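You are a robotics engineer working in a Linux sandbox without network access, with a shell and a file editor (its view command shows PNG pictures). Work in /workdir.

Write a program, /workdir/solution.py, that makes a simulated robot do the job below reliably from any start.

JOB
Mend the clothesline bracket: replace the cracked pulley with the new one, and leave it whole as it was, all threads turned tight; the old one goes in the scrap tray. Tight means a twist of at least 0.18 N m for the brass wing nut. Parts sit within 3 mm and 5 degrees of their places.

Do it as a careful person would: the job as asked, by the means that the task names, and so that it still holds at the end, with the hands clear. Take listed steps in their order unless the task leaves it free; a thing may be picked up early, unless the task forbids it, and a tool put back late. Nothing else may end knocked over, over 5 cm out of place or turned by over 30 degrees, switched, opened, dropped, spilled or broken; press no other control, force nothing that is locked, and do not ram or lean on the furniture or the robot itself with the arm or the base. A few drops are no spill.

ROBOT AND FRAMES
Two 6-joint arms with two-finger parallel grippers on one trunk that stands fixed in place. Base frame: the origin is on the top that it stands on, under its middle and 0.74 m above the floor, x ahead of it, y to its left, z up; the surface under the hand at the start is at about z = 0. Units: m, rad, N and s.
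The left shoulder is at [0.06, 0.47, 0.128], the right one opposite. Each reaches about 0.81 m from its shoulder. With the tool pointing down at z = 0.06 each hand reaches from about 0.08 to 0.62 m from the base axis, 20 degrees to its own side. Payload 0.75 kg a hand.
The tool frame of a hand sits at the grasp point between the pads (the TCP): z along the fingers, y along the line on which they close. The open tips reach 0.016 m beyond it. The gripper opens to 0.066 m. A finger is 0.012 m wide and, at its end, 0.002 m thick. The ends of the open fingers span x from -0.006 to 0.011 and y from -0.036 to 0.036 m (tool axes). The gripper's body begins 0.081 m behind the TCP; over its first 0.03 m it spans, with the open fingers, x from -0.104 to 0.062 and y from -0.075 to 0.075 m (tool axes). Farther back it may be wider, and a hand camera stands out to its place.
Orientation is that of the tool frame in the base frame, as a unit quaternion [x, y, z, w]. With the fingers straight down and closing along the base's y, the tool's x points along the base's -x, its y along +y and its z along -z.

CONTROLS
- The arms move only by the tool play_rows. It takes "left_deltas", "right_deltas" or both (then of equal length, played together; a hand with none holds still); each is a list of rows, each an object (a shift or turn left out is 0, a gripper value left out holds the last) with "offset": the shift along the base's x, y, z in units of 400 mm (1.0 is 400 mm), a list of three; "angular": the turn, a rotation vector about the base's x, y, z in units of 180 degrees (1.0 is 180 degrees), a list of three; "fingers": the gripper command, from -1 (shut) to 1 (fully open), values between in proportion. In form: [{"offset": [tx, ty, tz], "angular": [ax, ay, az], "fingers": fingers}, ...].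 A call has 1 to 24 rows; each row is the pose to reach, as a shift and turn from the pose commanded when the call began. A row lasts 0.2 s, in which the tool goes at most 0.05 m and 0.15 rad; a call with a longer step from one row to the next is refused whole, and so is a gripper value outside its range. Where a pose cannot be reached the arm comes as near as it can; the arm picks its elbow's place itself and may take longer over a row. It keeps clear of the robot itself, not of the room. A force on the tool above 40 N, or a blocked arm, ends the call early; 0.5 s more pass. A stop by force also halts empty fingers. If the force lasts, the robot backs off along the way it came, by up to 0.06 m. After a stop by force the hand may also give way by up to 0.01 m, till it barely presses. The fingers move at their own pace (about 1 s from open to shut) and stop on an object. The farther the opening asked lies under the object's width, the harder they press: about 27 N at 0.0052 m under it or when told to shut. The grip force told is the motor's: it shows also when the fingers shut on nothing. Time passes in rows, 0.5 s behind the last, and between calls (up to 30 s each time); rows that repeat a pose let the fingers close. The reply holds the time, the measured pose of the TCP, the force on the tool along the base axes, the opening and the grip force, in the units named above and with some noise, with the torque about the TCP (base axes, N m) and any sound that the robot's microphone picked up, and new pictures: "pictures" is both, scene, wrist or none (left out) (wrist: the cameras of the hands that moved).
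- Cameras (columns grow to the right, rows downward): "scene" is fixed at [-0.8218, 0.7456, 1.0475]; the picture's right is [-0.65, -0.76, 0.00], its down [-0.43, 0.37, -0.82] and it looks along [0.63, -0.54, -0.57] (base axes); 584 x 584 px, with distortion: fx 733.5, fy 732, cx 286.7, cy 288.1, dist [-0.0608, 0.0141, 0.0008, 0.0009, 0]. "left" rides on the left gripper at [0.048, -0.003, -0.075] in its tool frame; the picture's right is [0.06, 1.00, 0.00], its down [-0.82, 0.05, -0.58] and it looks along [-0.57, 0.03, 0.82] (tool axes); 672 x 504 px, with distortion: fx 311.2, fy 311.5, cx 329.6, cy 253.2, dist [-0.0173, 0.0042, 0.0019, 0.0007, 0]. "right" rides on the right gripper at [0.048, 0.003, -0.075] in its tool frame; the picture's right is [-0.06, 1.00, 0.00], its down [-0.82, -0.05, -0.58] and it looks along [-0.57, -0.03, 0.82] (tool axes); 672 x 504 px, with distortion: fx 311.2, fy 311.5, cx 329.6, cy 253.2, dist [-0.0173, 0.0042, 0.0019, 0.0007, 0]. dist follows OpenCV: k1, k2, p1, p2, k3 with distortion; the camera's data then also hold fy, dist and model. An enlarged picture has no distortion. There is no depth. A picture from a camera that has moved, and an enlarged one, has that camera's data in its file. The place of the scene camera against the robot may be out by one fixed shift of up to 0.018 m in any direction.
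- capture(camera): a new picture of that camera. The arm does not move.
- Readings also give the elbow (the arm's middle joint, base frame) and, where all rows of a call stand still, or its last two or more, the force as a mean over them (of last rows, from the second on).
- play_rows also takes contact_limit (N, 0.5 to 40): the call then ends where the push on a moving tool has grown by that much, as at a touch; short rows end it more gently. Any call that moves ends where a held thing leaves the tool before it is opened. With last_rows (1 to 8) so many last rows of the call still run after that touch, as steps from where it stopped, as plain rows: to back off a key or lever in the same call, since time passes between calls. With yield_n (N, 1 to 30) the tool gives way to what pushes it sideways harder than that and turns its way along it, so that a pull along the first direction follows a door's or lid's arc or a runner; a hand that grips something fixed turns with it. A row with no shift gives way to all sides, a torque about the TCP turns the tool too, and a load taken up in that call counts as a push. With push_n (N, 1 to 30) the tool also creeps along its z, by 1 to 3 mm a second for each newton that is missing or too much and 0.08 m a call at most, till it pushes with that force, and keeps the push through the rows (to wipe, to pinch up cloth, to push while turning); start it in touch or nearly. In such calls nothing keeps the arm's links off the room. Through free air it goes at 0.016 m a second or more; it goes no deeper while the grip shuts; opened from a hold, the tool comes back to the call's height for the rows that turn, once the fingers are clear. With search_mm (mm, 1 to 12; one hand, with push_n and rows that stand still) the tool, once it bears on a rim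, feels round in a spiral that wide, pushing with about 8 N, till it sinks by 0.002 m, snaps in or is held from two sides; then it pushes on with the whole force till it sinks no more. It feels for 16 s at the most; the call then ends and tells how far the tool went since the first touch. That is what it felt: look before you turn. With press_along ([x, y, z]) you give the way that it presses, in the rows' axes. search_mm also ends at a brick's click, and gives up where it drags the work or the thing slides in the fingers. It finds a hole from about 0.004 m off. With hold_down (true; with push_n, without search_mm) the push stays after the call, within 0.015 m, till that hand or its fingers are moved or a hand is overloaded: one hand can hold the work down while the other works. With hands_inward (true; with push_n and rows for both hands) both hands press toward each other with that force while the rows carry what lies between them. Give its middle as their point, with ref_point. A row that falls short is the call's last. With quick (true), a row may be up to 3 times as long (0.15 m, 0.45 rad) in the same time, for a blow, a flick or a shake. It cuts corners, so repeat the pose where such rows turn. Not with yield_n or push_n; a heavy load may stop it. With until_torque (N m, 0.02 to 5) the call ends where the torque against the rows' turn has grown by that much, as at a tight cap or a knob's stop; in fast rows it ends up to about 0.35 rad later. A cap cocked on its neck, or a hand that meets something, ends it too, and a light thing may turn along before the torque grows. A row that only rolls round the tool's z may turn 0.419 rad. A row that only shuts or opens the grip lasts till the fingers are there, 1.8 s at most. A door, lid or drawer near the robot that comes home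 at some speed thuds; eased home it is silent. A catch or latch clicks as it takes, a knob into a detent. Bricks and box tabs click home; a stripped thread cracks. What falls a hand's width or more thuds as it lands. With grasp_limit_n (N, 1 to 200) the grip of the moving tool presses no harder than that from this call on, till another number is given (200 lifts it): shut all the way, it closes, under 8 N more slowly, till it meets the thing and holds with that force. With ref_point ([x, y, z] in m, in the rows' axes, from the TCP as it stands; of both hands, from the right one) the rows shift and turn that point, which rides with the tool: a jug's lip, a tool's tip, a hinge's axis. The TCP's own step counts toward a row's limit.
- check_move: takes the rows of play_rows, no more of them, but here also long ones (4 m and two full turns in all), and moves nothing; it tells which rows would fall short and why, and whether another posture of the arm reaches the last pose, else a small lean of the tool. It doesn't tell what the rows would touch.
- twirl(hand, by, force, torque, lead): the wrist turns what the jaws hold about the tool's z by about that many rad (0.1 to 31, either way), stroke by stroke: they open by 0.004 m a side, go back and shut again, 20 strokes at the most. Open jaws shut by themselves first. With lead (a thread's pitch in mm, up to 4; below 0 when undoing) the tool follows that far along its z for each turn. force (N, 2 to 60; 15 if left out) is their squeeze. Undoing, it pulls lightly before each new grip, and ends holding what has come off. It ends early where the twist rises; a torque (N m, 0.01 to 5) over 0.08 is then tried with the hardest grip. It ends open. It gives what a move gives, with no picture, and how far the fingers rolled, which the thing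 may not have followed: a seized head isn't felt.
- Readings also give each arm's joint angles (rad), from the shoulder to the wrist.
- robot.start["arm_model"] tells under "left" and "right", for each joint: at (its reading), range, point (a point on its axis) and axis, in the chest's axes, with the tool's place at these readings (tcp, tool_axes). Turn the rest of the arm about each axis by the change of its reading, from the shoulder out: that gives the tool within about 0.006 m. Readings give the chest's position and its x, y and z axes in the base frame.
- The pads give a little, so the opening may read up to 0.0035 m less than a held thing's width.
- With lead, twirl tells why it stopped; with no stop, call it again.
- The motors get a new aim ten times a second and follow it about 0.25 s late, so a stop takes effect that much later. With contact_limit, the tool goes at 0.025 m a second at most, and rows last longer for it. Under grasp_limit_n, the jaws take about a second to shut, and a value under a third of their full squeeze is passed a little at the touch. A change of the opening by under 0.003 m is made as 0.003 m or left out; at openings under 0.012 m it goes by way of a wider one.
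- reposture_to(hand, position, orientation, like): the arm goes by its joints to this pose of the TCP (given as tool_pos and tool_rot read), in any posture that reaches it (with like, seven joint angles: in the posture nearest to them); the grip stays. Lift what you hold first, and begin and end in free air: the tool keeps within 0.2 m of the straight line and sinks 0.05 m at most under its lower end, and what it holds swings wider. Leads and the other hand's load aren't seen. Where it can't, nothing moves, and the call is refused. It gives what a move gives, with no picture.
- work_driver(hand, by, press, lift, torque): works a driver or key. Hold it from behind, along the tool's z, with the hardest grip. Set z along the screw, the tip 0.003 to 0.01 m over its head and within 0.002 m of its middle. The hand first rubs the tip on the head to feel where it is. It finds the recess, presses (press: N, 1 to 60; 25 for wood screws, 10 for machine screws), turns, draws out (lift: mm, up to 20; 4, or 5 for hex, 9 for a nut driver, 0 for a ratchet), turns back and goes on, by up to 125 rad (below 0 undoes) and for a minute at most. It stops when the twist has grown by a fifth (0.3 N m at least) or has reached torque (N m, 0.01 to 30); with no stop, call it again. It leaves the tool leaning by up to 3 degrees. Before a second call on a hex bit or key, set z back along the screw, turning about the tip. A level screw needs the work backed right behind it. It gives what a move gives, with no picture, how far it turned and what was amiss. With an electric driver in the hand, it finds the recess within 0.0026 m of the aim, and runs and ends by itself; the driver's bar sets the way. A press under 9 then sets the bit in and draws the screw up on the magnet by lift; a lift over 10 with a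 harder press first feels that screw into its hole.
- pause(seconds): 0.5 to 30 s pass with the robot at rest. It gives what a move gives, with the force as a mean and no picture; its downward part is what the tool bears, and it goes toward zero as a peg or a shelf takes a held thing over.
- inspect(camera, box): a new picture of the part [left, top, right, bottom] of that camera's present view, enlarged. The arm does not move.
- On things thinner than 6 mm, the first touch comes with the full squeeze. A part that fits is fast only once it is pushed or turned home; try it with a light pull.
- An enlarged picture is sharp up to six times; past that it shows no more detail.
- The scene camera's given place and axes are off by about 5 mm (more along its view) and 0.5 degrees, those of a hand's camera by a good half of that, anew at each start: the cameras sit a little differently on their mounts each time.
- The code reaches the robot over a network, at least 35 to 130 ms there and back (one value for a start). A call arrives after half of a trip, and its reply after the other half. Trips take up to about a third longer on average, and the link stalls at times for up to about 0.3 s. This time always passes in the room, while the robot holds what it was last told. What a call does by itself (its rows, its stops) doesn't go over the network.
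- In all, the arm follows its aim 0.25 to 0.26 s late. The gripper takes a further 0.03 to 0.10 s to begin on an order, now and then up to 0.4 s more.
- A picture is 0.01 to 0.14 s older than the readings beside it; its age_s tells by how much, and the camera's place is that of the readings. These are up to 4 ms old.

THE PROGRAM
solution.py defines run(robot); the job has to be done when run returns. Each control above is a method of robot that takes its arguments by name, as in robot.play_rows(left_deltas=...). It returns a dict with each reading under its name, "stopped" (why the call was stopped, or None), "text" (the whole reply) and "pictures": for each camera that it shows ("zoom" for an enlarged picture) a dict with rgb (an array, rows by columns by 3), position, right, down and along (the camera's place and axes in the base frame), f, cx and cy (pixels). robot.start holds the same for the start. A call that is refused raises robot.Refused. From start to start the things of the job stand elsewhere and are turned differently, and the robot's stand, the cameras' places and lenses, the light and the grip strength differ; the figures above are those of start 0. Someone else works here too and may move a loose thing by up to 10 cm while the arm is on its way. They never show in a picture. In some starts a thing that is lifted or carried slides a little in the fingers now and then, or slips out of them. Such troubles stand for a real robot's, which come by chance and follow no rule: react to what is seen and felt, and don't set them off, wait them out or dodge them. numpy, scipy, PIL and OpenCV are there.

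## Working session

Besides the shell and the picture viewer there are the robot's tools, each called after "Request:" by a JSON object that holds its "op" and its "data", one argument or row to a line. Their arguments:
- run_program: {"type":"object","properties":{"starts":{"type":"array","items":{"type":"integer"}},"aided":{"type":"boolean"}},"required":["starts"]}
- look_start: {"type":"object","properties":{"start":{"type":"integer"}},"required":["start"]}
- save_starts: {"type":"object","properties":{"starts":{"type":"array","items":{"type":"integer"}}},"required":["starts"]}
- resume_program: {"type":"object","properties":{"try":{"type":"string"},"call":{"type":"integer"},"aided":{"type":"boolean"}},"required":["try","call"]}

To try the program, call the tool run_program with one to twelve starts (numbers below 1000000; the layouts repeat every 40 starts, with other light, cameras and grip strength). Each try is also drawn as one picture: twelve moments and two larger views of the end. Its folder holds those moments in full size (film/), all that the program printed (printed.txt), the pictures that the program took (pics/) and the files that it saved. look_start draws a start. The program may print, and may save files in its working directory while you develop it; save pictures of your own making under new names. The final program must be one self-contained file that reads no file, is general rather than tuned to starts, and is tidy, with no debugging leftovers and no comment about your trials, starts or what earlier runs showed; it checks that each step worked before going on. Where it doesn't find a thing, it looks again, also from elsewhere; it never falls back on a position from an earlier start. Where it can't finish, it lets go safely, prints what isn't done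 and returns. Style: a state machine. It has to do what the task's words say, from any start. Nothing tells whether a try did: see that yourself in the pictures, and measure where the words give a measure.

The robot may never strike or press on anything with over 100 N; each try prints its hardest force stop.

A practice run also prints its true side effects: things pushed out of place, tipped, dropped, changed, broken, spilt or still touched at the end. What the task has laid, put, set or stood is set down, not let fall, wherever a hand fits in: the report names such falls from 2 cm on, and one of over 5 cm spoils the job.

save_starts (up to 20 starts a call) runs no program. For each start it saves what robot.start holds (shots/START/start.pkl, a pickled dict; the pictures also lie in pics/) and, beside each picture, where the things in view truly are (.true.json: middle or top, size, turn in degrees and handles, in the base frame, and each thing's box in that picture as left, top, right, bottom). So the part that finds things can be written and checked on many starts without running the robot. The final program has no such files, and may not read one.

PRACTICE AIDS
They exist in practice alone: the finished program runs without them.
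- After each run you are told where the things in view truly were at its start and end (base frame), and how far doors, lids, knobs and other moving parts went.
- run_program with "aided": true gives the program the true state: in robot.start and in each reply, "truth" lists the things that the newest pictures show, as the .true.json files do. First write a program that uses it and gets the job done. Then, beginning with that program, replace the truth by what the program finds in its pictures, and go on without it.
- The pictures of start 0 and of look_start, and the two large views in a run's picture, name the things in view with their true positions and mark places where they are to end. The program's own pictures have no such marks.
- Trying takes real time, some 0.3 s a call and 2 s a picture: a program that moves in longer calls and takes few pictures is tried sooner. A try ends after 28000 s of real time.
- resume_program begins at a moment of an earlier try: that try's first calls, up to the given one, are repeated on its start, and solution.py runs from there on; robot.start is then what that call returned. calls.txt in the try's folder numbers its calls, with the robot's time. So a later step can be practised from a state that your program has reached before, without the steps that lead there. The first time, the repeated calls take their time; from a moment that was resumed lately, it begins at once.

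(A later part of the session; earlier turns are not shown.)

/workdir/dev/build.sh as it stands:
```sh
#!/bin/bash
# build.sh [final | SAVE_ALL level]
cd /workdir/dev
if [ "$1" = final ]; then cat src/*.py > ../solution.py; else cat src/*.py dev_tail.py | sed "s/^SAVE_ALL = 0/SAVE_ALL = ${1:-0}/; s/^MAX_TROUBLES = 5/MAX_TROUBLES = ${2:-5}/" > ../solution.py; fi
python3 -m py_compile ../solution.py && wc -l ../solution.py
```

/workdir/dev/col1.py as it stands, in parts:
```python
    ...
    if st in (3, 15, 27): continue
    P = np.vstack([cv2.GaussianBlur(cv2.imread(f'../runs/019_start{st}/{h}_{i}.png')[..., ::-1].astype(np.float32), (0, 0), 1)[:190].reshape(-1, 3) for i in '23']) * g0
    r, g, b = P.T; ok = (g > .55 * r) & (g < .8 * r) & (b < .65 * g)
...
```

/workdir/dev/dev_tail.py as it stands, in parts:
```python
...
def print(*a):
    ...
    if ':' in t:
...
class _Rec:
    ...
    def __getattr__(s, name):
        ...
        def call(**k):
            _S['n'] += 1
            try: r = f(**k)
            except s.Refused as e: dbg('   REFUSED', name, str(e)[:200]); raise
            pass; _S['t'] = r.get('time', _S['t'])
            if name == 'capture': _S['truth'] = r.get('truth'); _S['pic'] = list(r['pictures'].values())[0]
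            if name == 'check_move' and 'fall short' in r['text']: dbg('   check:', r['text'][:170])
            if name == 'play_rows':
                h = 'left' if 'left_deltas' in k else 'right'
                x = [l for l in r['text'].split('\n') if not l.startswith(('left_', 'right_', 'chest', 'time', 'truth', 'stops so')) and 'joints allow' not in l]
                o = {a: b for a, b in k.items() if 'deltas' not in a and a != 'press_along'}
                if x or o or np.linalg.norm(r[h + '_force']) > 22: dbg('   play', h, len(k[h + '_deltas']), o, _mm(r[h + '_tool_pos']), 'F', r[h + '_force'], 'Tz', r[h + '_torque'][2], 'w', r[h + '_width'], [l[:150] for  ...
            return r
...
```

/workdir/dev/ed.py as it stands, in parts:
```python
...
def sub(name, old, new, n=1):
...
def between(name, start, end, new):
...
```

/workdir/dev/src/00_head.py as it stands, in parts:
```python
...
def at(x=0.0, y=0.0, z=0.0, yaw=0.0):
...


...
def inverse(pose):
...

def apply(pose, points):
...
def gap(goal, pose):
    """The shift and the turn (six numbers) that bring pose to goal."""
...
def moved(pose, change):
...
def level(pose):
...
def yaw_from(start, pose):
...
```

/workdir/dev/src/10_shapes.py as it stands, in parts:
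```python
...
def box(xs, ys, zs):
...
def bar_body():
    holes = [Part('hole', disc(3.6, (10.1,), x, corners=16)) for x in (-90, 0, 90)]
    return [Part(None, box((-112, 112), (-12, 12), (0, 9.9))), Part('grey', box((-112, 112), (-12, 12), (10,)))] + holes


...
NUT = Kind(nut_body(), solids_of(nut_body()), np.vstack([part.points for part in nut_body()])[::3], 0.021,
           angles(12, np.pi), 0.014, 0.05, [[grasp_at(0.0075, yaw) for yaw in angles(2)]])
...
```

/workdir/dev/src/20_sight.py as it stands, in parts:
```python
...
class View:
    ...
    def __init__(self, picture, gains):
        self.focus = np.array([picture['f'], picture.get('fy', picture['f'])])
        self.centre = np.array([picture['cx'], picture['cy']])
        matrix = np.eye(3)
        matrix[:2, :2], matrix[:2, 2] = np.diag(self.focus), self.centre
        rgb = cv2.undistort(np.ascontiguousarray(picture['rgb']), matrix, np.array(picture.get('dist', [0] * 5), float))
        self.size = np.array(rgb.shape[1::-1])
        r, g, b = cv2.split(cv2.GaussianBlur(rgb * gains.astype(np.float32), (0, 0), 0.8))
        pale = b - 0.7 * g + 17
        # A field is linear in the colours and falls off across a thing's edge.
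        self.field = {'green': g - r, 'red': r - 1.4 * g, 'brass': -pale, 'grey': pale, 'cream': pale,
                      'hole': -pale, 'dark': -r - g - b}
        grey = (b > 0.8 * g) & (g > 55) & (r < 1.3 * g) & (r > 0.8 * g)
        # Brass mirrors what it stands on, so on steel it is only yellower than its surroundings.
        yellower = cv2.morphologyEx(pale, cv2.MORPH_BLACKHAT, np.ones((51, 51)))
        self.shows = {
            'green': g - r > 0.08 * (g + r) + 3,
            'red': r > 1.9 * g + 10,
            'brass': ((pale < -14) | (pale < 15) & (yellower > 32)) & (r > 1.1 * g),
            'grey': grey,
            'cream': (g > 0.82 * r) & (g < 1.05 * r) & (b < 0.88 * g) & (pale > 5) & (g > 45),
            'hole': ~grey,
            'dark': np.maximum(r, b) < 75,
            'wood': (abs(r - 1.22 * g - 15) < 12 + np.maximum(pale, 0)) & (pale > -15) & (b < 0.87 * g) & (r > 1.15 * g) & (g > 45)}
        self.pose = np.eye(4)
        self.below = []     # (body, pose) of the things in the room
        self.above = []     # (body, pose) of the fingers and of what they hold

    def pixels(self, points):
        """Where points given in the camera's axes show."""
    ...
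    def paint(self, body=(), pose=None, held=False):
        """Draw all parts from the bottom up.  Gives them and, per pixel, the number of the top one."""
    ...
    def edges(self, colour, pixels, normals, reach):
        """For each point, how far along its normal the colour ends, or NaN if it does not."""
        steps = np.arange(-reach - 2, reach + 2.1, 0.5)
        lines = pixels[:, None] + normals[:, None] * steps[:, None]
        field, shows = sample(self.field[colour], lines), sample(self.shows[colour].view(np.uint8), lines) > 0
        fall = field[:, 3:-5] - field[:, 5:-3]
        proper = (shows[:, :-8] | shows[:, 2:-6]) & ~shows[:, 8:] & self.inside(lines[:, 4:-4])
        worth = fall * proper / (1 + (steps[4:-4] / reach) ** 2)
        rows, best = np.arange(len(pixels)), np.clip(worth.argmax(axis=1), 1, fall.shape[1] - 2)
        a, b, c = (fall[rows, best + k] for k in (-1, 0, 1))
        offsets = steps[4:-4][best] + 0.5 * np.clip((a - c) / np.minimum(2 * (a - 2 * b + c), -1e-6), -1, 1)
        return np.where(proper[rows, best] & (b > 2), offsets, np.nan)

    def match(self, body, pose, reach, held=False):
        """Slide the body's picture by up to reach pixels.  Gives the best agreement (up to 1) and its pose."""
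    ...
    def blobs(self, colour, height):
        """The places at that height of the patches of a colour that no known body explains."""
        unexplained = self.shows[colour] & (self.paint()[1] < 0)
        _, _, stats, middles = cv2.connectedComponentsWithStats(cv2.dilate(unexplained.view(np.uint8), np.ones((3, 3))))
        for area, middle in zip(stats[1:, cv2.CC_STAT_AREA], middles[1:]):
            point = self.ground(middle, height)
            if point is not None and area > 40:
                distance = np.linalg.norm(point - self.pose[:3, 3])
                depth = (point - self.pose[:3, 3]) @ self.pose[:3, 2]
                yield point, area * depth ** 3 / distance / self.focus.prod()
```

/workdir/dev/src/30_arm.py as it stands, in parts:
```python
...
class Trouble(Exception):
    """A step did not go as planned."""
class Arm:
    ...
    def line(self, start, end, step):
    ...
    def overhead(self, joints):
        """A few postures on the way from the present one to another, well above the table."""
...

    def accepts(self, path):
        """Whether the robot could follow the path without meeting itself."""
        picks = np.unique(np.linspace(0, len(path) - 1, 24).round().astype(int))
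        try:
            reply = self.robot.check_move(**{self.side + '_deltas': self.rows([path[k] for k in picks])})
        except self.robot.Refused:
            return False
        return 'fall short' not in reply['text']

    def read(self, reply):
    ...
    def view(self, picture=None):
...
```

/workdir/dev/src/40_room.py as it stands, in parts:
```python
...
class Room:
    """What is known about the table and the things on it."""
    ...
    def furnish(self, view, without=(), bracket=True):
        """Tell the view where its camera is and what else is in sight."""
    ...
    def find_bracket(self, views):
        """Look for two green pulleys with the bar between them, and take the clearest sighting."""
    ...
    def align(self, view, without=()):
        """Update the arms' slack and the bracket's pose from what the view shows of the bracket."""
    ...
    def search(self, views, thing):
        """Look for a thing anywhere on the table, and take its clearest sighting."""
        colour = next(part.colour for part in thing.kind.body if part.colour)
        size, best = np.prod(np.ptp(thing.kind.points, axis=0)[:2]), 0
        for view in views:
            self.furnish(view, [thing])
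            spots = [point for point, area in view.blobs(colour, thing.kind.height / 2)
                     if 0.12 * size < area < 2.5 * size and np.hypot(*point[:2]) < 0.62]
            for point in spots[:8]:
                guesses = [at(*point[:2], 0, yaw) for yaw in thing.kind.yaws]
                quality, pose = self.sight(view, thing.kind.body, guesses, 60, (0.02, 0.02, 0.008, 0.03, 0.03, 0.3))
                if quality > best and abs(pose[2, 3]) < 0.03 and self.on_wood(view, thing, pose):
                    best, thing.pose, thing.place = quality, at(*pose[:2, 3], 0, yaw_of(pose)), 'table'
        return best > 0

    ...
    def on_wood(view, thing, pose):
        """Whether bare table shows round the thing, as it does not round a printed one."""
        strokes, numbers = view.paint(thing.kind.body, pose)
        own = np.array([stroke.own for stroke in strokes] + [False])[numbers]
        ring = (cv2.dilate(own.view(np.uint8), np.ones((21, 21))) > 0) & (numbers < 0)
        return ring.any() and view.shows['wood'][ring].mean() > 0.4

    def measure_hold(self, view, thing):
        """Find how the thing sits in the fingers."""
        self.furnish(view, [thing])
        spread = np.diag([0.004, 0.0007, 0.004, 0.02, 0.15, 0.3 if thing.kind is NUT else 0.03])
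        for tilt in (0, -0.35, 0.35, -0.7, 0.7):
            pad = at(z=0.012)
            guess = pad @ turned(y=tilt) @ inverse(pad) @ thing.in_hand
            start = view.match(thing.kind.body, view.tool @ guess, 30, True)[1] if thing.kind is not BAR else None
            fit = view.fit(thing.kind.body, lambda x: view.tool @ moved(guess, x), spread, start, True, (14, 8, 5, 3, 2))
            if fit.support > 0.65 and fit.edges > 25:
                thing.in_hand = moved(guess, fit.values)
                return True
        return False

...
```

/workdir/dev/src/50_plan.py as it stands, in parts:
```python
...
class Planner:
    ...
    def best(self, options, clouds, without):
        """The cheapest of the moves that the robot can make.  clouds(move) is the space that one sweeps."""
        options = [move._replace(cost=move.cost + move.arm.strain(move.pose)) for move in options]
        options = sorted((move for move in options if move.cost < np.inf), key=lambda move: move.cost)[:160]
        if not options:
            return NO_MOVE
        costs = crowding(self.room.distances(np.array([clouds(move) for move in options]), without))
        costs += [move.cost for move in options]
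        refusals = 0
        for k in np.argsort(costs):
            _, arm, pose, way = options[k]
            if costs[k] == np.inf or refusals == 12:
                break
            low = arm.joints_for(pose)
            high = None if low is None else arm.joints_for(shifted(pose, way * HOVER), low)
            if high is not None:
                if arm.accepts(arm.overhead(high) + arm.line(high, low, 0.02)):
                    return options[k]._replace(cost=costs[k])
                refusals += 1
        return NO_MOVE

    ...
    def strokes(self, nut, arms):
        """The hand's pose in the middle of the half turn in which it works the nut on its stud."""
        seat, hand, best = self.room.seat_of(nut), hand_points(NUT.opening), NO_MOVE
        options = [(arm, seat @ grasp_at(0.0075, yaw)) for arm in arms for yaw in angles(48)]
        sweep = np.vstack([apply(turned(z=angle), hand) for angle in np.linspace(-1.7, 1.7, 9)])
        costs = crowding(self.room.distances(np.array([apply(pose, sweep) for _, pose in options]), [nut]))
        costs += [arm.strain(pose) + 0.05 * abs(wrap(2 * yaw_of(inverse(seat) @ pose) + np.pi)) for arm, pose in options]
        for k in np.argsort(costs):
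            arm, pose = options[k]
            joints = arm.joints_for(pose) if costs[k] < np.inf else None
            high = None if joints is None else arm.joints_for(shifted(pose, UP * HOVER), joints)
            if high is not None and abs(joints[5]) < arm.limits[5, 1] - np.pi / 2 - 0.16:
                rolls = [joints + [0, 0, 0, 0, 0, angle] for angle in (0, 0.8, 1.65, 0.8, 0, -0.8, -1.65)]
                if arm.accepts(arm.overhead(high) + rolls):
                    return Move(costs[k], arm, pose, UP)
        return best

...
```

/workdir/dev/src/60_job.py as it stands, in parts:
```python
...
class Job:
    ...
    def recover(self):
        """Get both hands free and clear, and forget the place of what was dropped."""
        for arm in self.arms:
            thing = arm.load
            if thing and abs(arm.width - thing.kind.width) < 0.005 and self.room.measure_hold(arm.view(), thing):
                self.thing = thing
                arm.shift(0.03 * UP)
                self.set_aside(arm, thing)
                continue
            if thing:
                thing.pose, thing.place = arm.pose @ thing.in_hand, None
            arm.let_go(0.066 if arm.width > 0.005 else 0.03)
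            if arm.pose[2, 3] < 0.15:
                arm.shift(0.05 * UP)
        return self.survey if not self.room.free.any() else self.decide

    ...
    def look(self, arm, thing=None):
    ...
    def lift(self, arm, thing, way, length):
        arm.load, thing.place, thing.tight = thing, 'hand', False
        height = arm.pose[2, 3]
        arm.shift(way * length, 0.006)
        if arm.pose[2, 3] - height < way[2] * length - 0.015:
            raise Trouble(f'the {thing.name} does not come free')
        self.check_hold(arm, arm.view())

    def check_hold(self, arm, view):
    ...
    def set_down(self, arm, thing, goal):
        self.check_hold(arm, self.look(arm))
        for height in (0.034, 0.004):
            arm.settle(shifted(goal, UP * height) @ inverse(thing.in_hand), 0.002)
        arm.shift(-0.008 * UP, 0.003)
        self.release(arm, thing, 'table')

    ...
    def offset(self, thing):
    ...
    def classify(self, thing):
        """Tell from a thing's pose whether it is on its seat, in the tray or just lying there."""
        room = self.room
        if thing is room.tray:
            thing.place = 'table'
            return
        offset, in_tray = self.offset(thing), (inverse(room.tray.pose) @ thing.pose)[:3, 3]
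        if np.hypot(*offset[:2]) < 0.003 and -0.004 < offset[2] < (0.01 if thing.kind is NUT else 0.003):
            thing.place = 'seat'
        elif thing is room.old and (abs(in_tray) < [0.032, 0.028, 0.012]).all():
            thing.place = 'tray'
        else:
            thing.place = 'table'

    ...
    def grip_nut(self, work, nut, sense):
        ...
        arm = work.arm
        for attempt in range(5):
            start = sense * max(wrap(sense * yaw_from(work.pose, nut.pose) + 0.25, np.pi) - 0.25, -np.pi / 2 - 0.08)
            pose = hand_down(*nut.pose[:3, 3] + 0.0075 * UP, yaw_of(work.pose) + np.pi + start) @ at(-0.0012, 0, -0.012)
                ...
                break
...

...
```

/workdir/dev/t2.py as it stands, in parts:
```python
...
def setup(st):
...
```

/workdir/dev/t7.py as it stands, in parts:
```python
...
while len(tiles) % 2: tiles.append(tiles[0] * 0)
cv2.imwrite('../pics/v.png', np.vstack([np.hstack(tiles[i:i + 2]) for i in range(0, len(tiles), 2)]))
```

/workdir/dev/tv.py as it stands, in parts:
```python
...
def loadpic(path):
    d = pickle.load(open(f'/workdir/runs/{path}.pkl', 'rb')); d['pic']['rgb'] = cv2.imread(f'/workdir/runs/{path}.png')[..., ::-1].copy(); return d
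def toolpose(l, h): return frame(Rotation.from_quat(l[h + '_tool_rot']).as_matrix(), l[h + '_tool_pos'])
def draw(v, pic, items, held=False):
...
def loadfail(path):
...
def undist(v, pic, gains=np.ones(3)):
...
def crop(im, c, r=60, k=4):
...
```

```bash
cd /workdir/dev; cat > t8.py <<'EOF'
from t2 import *
for st in (0, 3, 13, 15, 22, 23, 25, 27, 30, 33):
    R, arms, views, pics = setup(st); room = Room(list(arms.values())); room.find_bracket(views)
    for h, a in arms.items():
        C = {k: [] for k in ('cream', 'grey', 'green', None)}
        for v, pic in zip(views, pics):
            if v.arm is not a or not room.align(v): continue
            room.furnish(v); strokes, numbers = v.paint(); im = undist(v, pic, a.gains); cols = np.array([s.part.colour for s in strokes] + [None])[numbers]
            for k in ('cream', 'grey', 'green'):
                m = cv2.erode((cols == k).astype(np.uint8), np.ones((5, 5))) > 0; C[k].append(im[m])
        s = f'{st} {h} gains {a.gains.round(2)}'
        for k in ('cream', 'grey'):
            if C[k] and len(np.vstack(C[k])) > 10:
                p = np.vstack(C[k]).astype(float); r, g, b = p.T
                s += f' | {k} n{len(p)} {np.median(p, axis=0)} g/r {np.percentile(g / r, [20, 50, 80]).round(2)} b/g {np.percentile(b / g, [20, 50, 80]).round(2)}'
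        print(s)
EOF
python3 t8.py
```

```text
0 left gains [0.98 0.99 0.99] | cream n1982 [137. 122.  90.] g/r [0.84 0.89 0.9 ] b/g [0.6  0.74 0.77] | grey n8532 [165. 154. 148.] g/r [0.93 0.94 0.97] b/g [0.94 0.96 0.97]
0 right gains [1.01 1.02 1.  ] | cream n1908 [150.5 136.  104. ] g/r [0.88 0.9  0.91] b/g [0.72 0.76 0.77] | grey n14832 [154. 146. 138.] g/r [0.94 0.95 0.96] b/g [0.94 0.95 0.96]
3 left gains [0.98 1.02 0.96] | cream n2748 [104.  88.  58.] g/r [0.78 0.85 0.89] b/g [0.47 0.67 0.74] | grey n23789 [154. 145. 136.] g/r [0.93 0.94 0.95] b/g [0.93 0.94 0.95]
3 right gains [1.18 1.13 1.01] | cream n2347 [105.  90.  58.] g/r [0.79 0.85 0.88] b/g [0.43 0.65 0.73] | grey n13298 [165. 157. 150.] g/r [0.94 0.95 0.97] b/g [0.94 0.95 0.96]
13 left gains [0.94 0.92 0.89] | cream n2630 [105.  91.  61.] g/r [0.82 0.87 0.89] b/g [0.48 0.67 0.73] | grey n21481 [145. 137. 127.] g/r [0.94 0.95 0.96] b/g [0.92 0.93 0.95]
13 right gains [0.99 0.95 0.92] | cream n1877 [96. 81. 48.] g/r [0.8  0.84 0.88] b/g [0.42 0.61 0.74] | grey n11360 [166. 156. 150.] g/r [0.94 0.95 0.97] b/g [0.95 0.96 0.97]
15 left gains [1.1  1.09 1.07] | cream n2505 [123. 107.  76.] g/r [0.82 0.88 0.89] b/g [0.55 0.72 0.75] | grey n21115 [153. 144. 138.] g/r [0.93 0.95 0.97] b/g [0.95 0.97 0.99]
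15 right gains [1.09 1.05 1.07] | cream n1817 [85. 69. 38.] g/r [0.78 0.82 0.88] b/g [0.38 0.57 0.76] | grey n8440 [178. 170. 173.] g/r [0.95 0.96 0.97] b/g [1.01 1.02 1.02]
22 left gains [0.95 0.96 0.96] | cream n2904 [108.  93.  59.] g/r [0.79 0.86 0.89] b/g [0.43 0.65 0.73] | grey n20916 [163. 155. 144.] g/r [0.93 0.94 0.95] b/g [0.92 0.94 0.95]
22 right gains [0.98 0.99 1.  ] | cream n2442 [87. 71. 41.] g/r [0.77 0.83 0.89] b/g [0.38 0.59 0.75] | grey n15437 [157. 148. 144.] g/r [0.94 0.95 0.96] b/g [0.97 0.98 0.99]
23 left gains [1.26 1.27 1.42] | cream n2272 [139. 126. 100.] g/r [0.87 0.9  0.91] b/g [0.71 0.81 0.84] | grey n14787 [164. 157. 167.] g/r [0.95 0.96 0.97] b/g [1.04 1.06 1.07]
23 right gains [1.24 1.25 1.34] | cream n1850 [147. 132. 107.] g/r [0.88 0.9  0.91] b/g [0.74 0.8  0.82] | grey n11851 [142. 135. 137.] g/r [0.94 0.95 0.96] b/g [1.   1.02 1.04]
25 left gains [1.33 1.17 1.11] | cream n127 [145. 130. 102.] g/r [0.88 0.89 0.9 ] b/g [0.74 0.78 0.8 ] | grey n6141 [129. 123. 124.] g/r [0.93 0.96 1.  ] b/g [0.98 1.02 1.03]
25 right gains [0.96 0.94 0.96] | cream n3118 [151.5 136.  107.5] g/r [0.86 0.9  0.9 ] b/g [0.69 0.79 0.8 ] | grey n22599 [159. 151. 152.] g/r [0.94 0.95 0.96] b/g [0.99 1.   1.01]
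27 left gains [0.98 0.99 0.99] | cream n1795 [148. 134. 100.] g/r [0.88 0.9  0.91] b/g [0.7  0.75 0.77] | grey n7644 [164. 154. 147.] g/r [0.94 0.95 0.96] b/g [0.94 0.95 0.96]
27 right gains [0.86 0.87 0.84] | cream n1931 [153. 137. 103.] g/r [0.88 0.9  0.9 ] b/g [0.71 0.74 0.75] | grey n15181 [152. 144. 133.] g/r [0.94 0.95 0.96] b/g [0.91 0.92 0.93]
30 left gains [1.1  1.16 1.2 ] | cream n2719 [118. 103.  76.] g/r [0.83 0.88 0.9 ] b/g [0.61 0.75 0.78] | grey n19315 [150. 141. 140.] g/r [0.94 0.95 0.97] b/g [0.98 0.99 1.  ]
30 right gains [1.1  1.14 1.15] | cream n2556 [143. 129.  99.] g/r [0.83 0.89 0.9 ] b/g [0.62 0.77 0.79] | grey n15696 [152. 144. 141.] g/r [0.94 0.95 0.95] b/g [0.97 0.98 0.99]
33 left gains [1.37 1.38 1.56] | cream n1475 [133. 118.  92.] g/r [0.87 0.89 0.91] b/g [0.7  0.78 0.83] | grey n8217 [155. 144. 149.] g/r [0.95 0.96 0.98] b/g [1.03 1.06 1.07]
33 right gains [1.19 1.21 1.39] | cream n4044 [144. 128. 103.] g/r [0.87 0.89 0.9 ] b/g [0.72 0.8  0.83] | grey n25808 [154. 147. 156.] g/r [0.94 0.95 0.96] b/g [1.04 1.06 1.08]
```

```bash
cd /workdir/dev; python3 - <<'EOF'
from ed import *
sub('sight', "'cream': (g > 0.82 * r) & (g < 1.05 * r) & (b < 0.88 * g) & (pale > 5) & (g > 45),",
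 "'cream': (g > 0.83 * r) & (g < r) & (b * r < g * (1.85 * g - 0.8 * r)) & (b < 0.88 * g) & (b > 0.5 * g) & (g > 45),")
sub('sight', """        # A field is linear in the colours and falls off across a thing's edge.
        self.field = {'green': g - r, 'red': r - 1.4 * g, 'brass': -pale, 'grey': pale, 'cream': pale,
""", """        # A field falls off across a thing's edge.  For cream, any change of colour counts.
        self.field = {'green': g - r, 'red': r - 1.4 * g, 'brass': -pale, 'grey': pale, 'cream': cv2.merge([r, g, b]),
""")
sub('sight', """        fall = field[:, 3:-5] - field[:, 5:-3]
""", """        fall = field[:, 3:-5] - field[:, 5:-3]
        fall = np.linalg.norm(fall, axis=2) if fall.ndim == 3 else fall
""")
sub('shapes', "box((-112, 112), (-12, 12), (10,))", "box((-112, 112), (-12.25, 12.25), (10,))")
EOF
cat > t6.py <<'EOF'
exec(open('tv.py').read())
tiles = []; R = int(__import__('os').environ.get('R', 62))
for f in sys.argv[1:]:
    n = f.replace('/workdir/runs/', '').replace('../runs/', '')[:-4]
    v, body, pose, held, d = loadfail(n)
    s, p = v.match(body, pose if held else level(pose), 40, held)
    fit = v.fit(body, lambda x: moved(p, x), np.diag((0.01, 0.01, 0.004, 0.02, 0.02, 0.3)), None, held); p2 = moved(p, fit.values)
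    print(n, '%.2f %.2f %d' % (s, fit.support, fit.edges), gap(p2, pose))
    c = v.pixels(apply(inverse(v.pose) @ p2, [0, 0, 0.01]))
    col = [q.colour for q in body if q.colour][0]
    tiles.append(np.hstack([crop(draw(v, v.pic, [(body, p2)], held), c, R, 124 / R), crop(np.dstack([v.shows[col] * np.uint8(255)] * 3), c, R, 124 / R)]))
while len(tiles) % 3: tiles.append(tiles[0] * 0)
cv2.imwrite('../pics/v.png', np.vstack([np.hstack(tiles[i:i + 3]) for i in range(0, len(tiles), 3)]))
EOF
R=124 python3 t6.py ../runs/022_start0/v0512_follow_FAIL.pkl ../runs/022_start0/v061[67]_hold_FAIL.pkl
```

```text
022_start0/v0512_follow_FAIL 0.88 0.88 107 [ 0.0001 -0.0011 -0.003  -0.0242 -0.0064 -0.0151]
022_start0/v0616_hold_FAIL 0.87 0.90 147 [-0.      0.     -0.0001  0.0089  0.0224  0.015 ]
022_start0/v0617_hold_FAIL 0.87 0.91 147 [-0.      0.     -0.0001  0.0072  0.0232  0.0132]
```

View /workdir/pics/v.png

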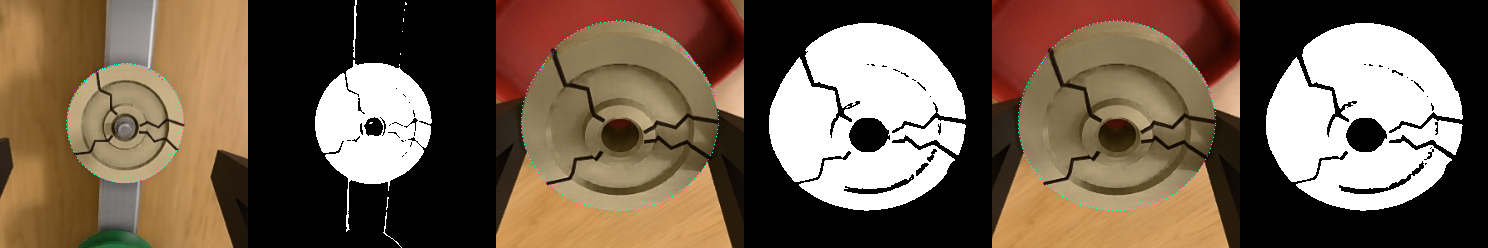

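```bash
cd /workdir/dev; python3 - <<'EOF'
from ed import *
# blobs: anything that no known body of that colour explains
between('sight', "        unexplained = self.shows[colour] & (self.paint()[1] < 0)", "        _, _, stats", """        strokes, numbers = self.paint()
        unexplained = self.shows[colour] & np.array([stroke.part.colour not in (colour, 'dark') for stroke in strokes] + [True])[numbers]
""")
between('room', "            spots = [point for point, area in view.blobs(colour, thing.kind.height / 2)", "                guesses = [at(*point[:2], 0, yaw)", """            spots = [(abs(np.log(area / size)), point) for point, area in view.blobs(colour, thing.kind.height / 2)
                     if 0.12 * size < area < 2.5 * size and np.hypot(*point[:2]) < 0.62]
            for _, point in sorted(spots, key=lambda spot: spot[0])[:8]:
""")
between('room', "        ring = (cv2.dilate(own.view", "    def measure_hold", """        ring = (cv2.dilate(own.view(np.uint8), np.ones((21, 21))) > 0) & ~own
        return ring.any() and (view.shows['wood'] | (numbers >= 0))[ring].mean() > 0.5

""")
sub('room', '"""Whether bare table shows round the thing, as it does not round a printed one."""', '"""Whether the table or known things show round the thing, as they do not round a printed one."""')
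between('arm', "    def accepts(self, path):", "        picks =", '''    def accepts(self, path, alone=False):
        """Whether the robot could follow the path without meeting itself; alone: once the other arm has made way."""
''')
sub('arm', "        return 'fall short' not in reply['text']", "        return 'fall short' not in reply['text'] or alone and 'it does with the' in reply['text']")
sub('plan', "arm.accepts(arm.overhead(high) + arm.line(high, low, 0.02))", "arm.accepts(arm.overhead(high) + arm.line(high, low, 0.02), True)")
sub('plan', "arm.accepts(arm.overhead(high) + rolls)", "arm.accepts(arm.overhead(high) + rolls, True)")
sub('dev_tail.py', "r['text'][:170])", "r['text'][:400])")
sub('job', "if thing and abs(arm.width - thing.kind.width) < 0.005 and self.room.measure_hold(arm.view(), thing):", "if thing and arm.width > 0.002:")
sub('job', "if arm.pose[2, 3] - height < way[2] * length - 0.015:", "if arm.pose[2, 3] - height < way[2] * length / 2 and arm.force[2] < -12:")
sub('job', """            raise Trouble(f'the {thing.name} does not come free')
        self.check_hold(arm, arm.view())
""", """            raise Trouble(f'the {thing.name} does not come free')
        self.room.measure_hold(arm.view(), thing)
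""")
sub('job', """        self.check_hold(arm, self.look(arm))
        for height in (0.034""", """        self.room.measure_hold(self.look(arm), thing)
        for height in (0.034""")
sub('job', "yaw_from(work.pose, nut.pose) + 0.25, np.pi) - 0.25", "yaw_from(work.pose, nut.pose) + 0.45, np.pi) - 0.45")
sub('job', "(0.01 if thing.kind is NUT else 0.003)", "(0.01 if thing.kind is NUT else 0.005)")
sub('job', "and -0.004 < offset[2] <", "and -0.006 < offset[2] <")
EOF
./build.sh 1 4; grep -n '## lay_aside' ../runs/022_start0/dbg.txt
```

```text
1569 ../solution.py
345: 463  972.2 ## lay_aside keeper bar
```

Request:
{"op": "run_program", "data": {
  "starts": [0,1,3,12],
  "aided": true
}}

```text
start 0: the program ran to its end; ended at 2156 s after 1024 calls; force stops 0; side effects: none; picture: runs/023_start0/film.png
truly, at the start (base frame, m): pulley middle [0.195, -0.015, 0.068], turned -90.0 degrees; pulley middle [0.234, -0.332, 0.009], turned -114.0 degrees; pulley middle [0.195, -0.195, 0.068], turned -90.0 degrees; keeper bar middle [0.195, -0.105, 0.083], turned -90.0 degrees; brass wing nut middle [0.195, -0.015, 0.099], turned -90.0 degrees; brass wing nut middle [0.195, -0.195, 0.099], turned -90.0 degrees; cracked pulley middle [0.195, -0.105, 0.068], turned -90.0 degrees; scrap tray top [0.23, 0.195, 0.004], turned -86.0 degrees; leaflet middle [0.492, -0.034, 0.133], turned -73.0 degrees; scrap tray middle [0.23, 0.195, 0.014], turned -86.0 degrees
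truly, at the end (base frame, m): pulley middle [0.195, -0.015, 0.068], turned -90.0 degrees; pulley middle [0.195, -0.105, 0.068], turned -101.0 degrees; pulley middle [0.195, -0.195, 0.068], turned -90.0 degrees; keeper bar middle [0.195, -0.106, 0.083], turned -90.0 degrees; brass wing nut middle [0.195, -0.015, 0.099], turned -130.0 degrees; brass wing nut middle [0.195, -0.195, 0.099], turned 45.0 degrees; cracked pulley middle [0.231, 0.198, 0.013], turned -174.0 degrees; scrap tray top [0.23, 0.195, 0.004], turned -86.0 degrees; scrap tray middle [0.23, 0.195, 0.014], turned -86.0 degrees
588 start_nut: row 6 steps farther than a row can; nothing moved
794 start_nut: the wing nut does not show in the fingers
1024 Done: the bracket is mended.
calls 1024 time 2156.1

start 1: the program ran to its end; ended at 2150 s after 989 calls; force stops 0; side effects: none; picture: runs/023_start1/film.png
truly, at the start (base frame, m): pulley middle [0.195, -0.015, 0.068], turned -90.0 degrees; pulley middle [0.233, -0.379, 0.009], turned 146.0 degrees; pulley middle [0.195, -0.195, 0.068], turned -90.0 degrees; keeper bar middle [0.195, -0.105, 0.083], turned -90.0 degrees; brass wing nut middle [0.195, -0.015, 0.099], turned -90.0 degrees; brass wing nut middle [0.195, -0.195, 0.099], turned -90.0 degrees; cracked pulley middle [0.195, -0.105, 0.068], turned -90.0 degrees; scrap tray top [0.23, 0.195, 0.004], turned -86.0 degrees; leaflet middle [0.453, -0.192, 0.133], turned -96.0 degrees; scrap tray middle [0.23, 0.195, 0.014], turned -86.0 degrees
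truly, at the end (base frame, m): pulley middle [0.195, -0.014, 0.068], turned -90.0 degrees; pulley middle [0.195, -0.105, 0.068], turned 60.0 degrees; pulley middle [0.195, -0.195, 0.068], turned -90.0 degrees; keeper bar middle [0.195, -0.104, 0.083], turned -90.0 degrees; brass wing nut middle [0.195, -0.015, 0.099], turned 62.0 degrees; brass wing nut middle [0.195, -0.195, 0.099], turned 50.0 degrees; cracked pulley middle [0.227, 0.198, 0.013], turned 166.0 degrees; scrap tray top [0.23, 0.195, 0.004], turned -86.0 degrees; scrap tray middle [0.23, 0.195, 0.014], turned -86.0 degrees; leaflet middle [0.453, -0.192, 0.133], turned -96.0 degrees
989 Done: the bracket is mended.
calls 989 time 2149.7

start 3: the program ran to its end; ended at 850 s after 410 calls; force stops 0; side effects: none; picture: runs/023_start3/film.png
truly, at the start (base frame, m): pulley middle [0.155, -0.035, 0.068], turned 90.0 degrees; pulley middle [0.235, 0.372, 0.009], turned 14.0 degrees; pulley middle [0.155, 0.145, 0.068], turned 90.0 degrees; keeper bar middle [0.155, 0.055, 0.083], turned 90.0 degrees; brass wing nut middle [0.155, -0.035, 0.099], turned 90.0 degrees; brass wing nut middle [0.155, 0.145, 0.099], turned 90.0 degrees; cracked pulley middle [0.155, 0.055, 0.068], turned 90.0 degrees; scrap tray top [0.12, -0.245, 0.004], turned 94.0 degrees; scrap tray middle [0.12, -0.245, 0.014], turned 94.0 degrees
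truly, at the end (base frame, m): pulley middle [0.155, -0.035, 0.068], turned 90.0 degrees; pulley middle [0.235, 0.372, 0.009], turned 14.0 degrees; pulley middle [0.155, 0.145, 0.068], turned 90.0 degrees; keeper bar middle [0.155, 0.055, 0.083], turned 90.0 degrees; brass wing nut middle [0.155, -0.035, 0.105], turned -121.0 degrees; brass wing nut middle [0.26, 0.106, 0.011], turned 180.0 degrees; cracked pulley middle [0.155, 0.055, 0.068], turned 90.0 degrees; scrap tray top [0.12, -0.245, 0.004], turned 94.0 degrees; scrap tray middle [0.12, -0.245, 0.014], turned 94.0 degrees; leaflet middle [-0.252, -0.052, 0.133], turned 94.0 degrees
173 unscrew: the left arm fell short: stopped in row 13 (left hand): the held thing left the tool; the commanded pose is now the measured one
191 unscrew: the left arm fell short: stopped in row 13 (left hand): the held thing left the tool; the commanded pose is now the measured one
392 unscrew: the right arm fell short: stopped in row 12 (right hand): the held thing left the tool; the commanded pose is now the measured one
410 unscrew: the right arm fell short: stopped in row 12 (right hand): the held thing left the tool; the commanded pose is now the measured one
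calls 410 time 850.4

start 12: the program ran to its end; ended at 1001 s after 520 calls; force stops 0; side effects: none; picture: runs/023_start12/film.png
truly, at the start (base frame, m): pulley middle [0.295, -0.015, 0.068], turned -90.0 degrees; pulley middle [0.263, -0.407, 0.009], turned -49.0 degrees; pulley middle [0.295, -0.195, 0.068], turned -90.0 degrees; keeper bar middle [0.295, -0.105, 0.083], turned -90.0 degrees; brass wing nut middle [0.295, -0.015, 0.099], turned -90.0 degrees; brass wing nut middle [0.295, -0.195, 0.099], turned -90.0 degrees; cracked pulley middle [0.295, -0.105, 0.068], turned -90.0 degrees; scrap tray top [0.33, 0.195, 0.004], turned -86.0 degrees; scrap tray middle [0.33, 0.195, 0.014], turned -86.0 degrees; leaflet middle [0.593, -0.068, 0.133], turned -82.0 degrees
truly, at the end (base frame, m): pulley middle [0.295, -0.015, 0.068], turned -90.0 degrees; pulley middle [0.295, -0.105, 0.068], turned -143.0 degrees; pulley middle [0.295, -0.195, 0.068], turned -90.0 degrees; keeper bar middle [0.18, -0.018, 0.023], turned -150.0 degrees; brass wing nut middle [0.196, -0.076, 0.011], turned 1.0 degrees; brass wing nut middle [0.194, -0.154, 0.011], turned 0.0 degrees; cracked pulley middle [0.328, 0.197, 0.013], turned -178.0 degrees; scrap tray top [0.33, 0.195, 0.004], turned -86.0 degrees; leaflet middle [0.593, -0.068, 0.133], turned -82.0 degrees; scrap tray middle [0.33, 0.195, 0.014], turned -86.0 degrees
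390 lay_aside: the keeper bar is not where it was
516 mount: no hand can get at the keeper bar
518 mount: no hand can get at the keeper bar
520 mount: no hand can get at the keeper bar
calls 520 time 1001.0
```

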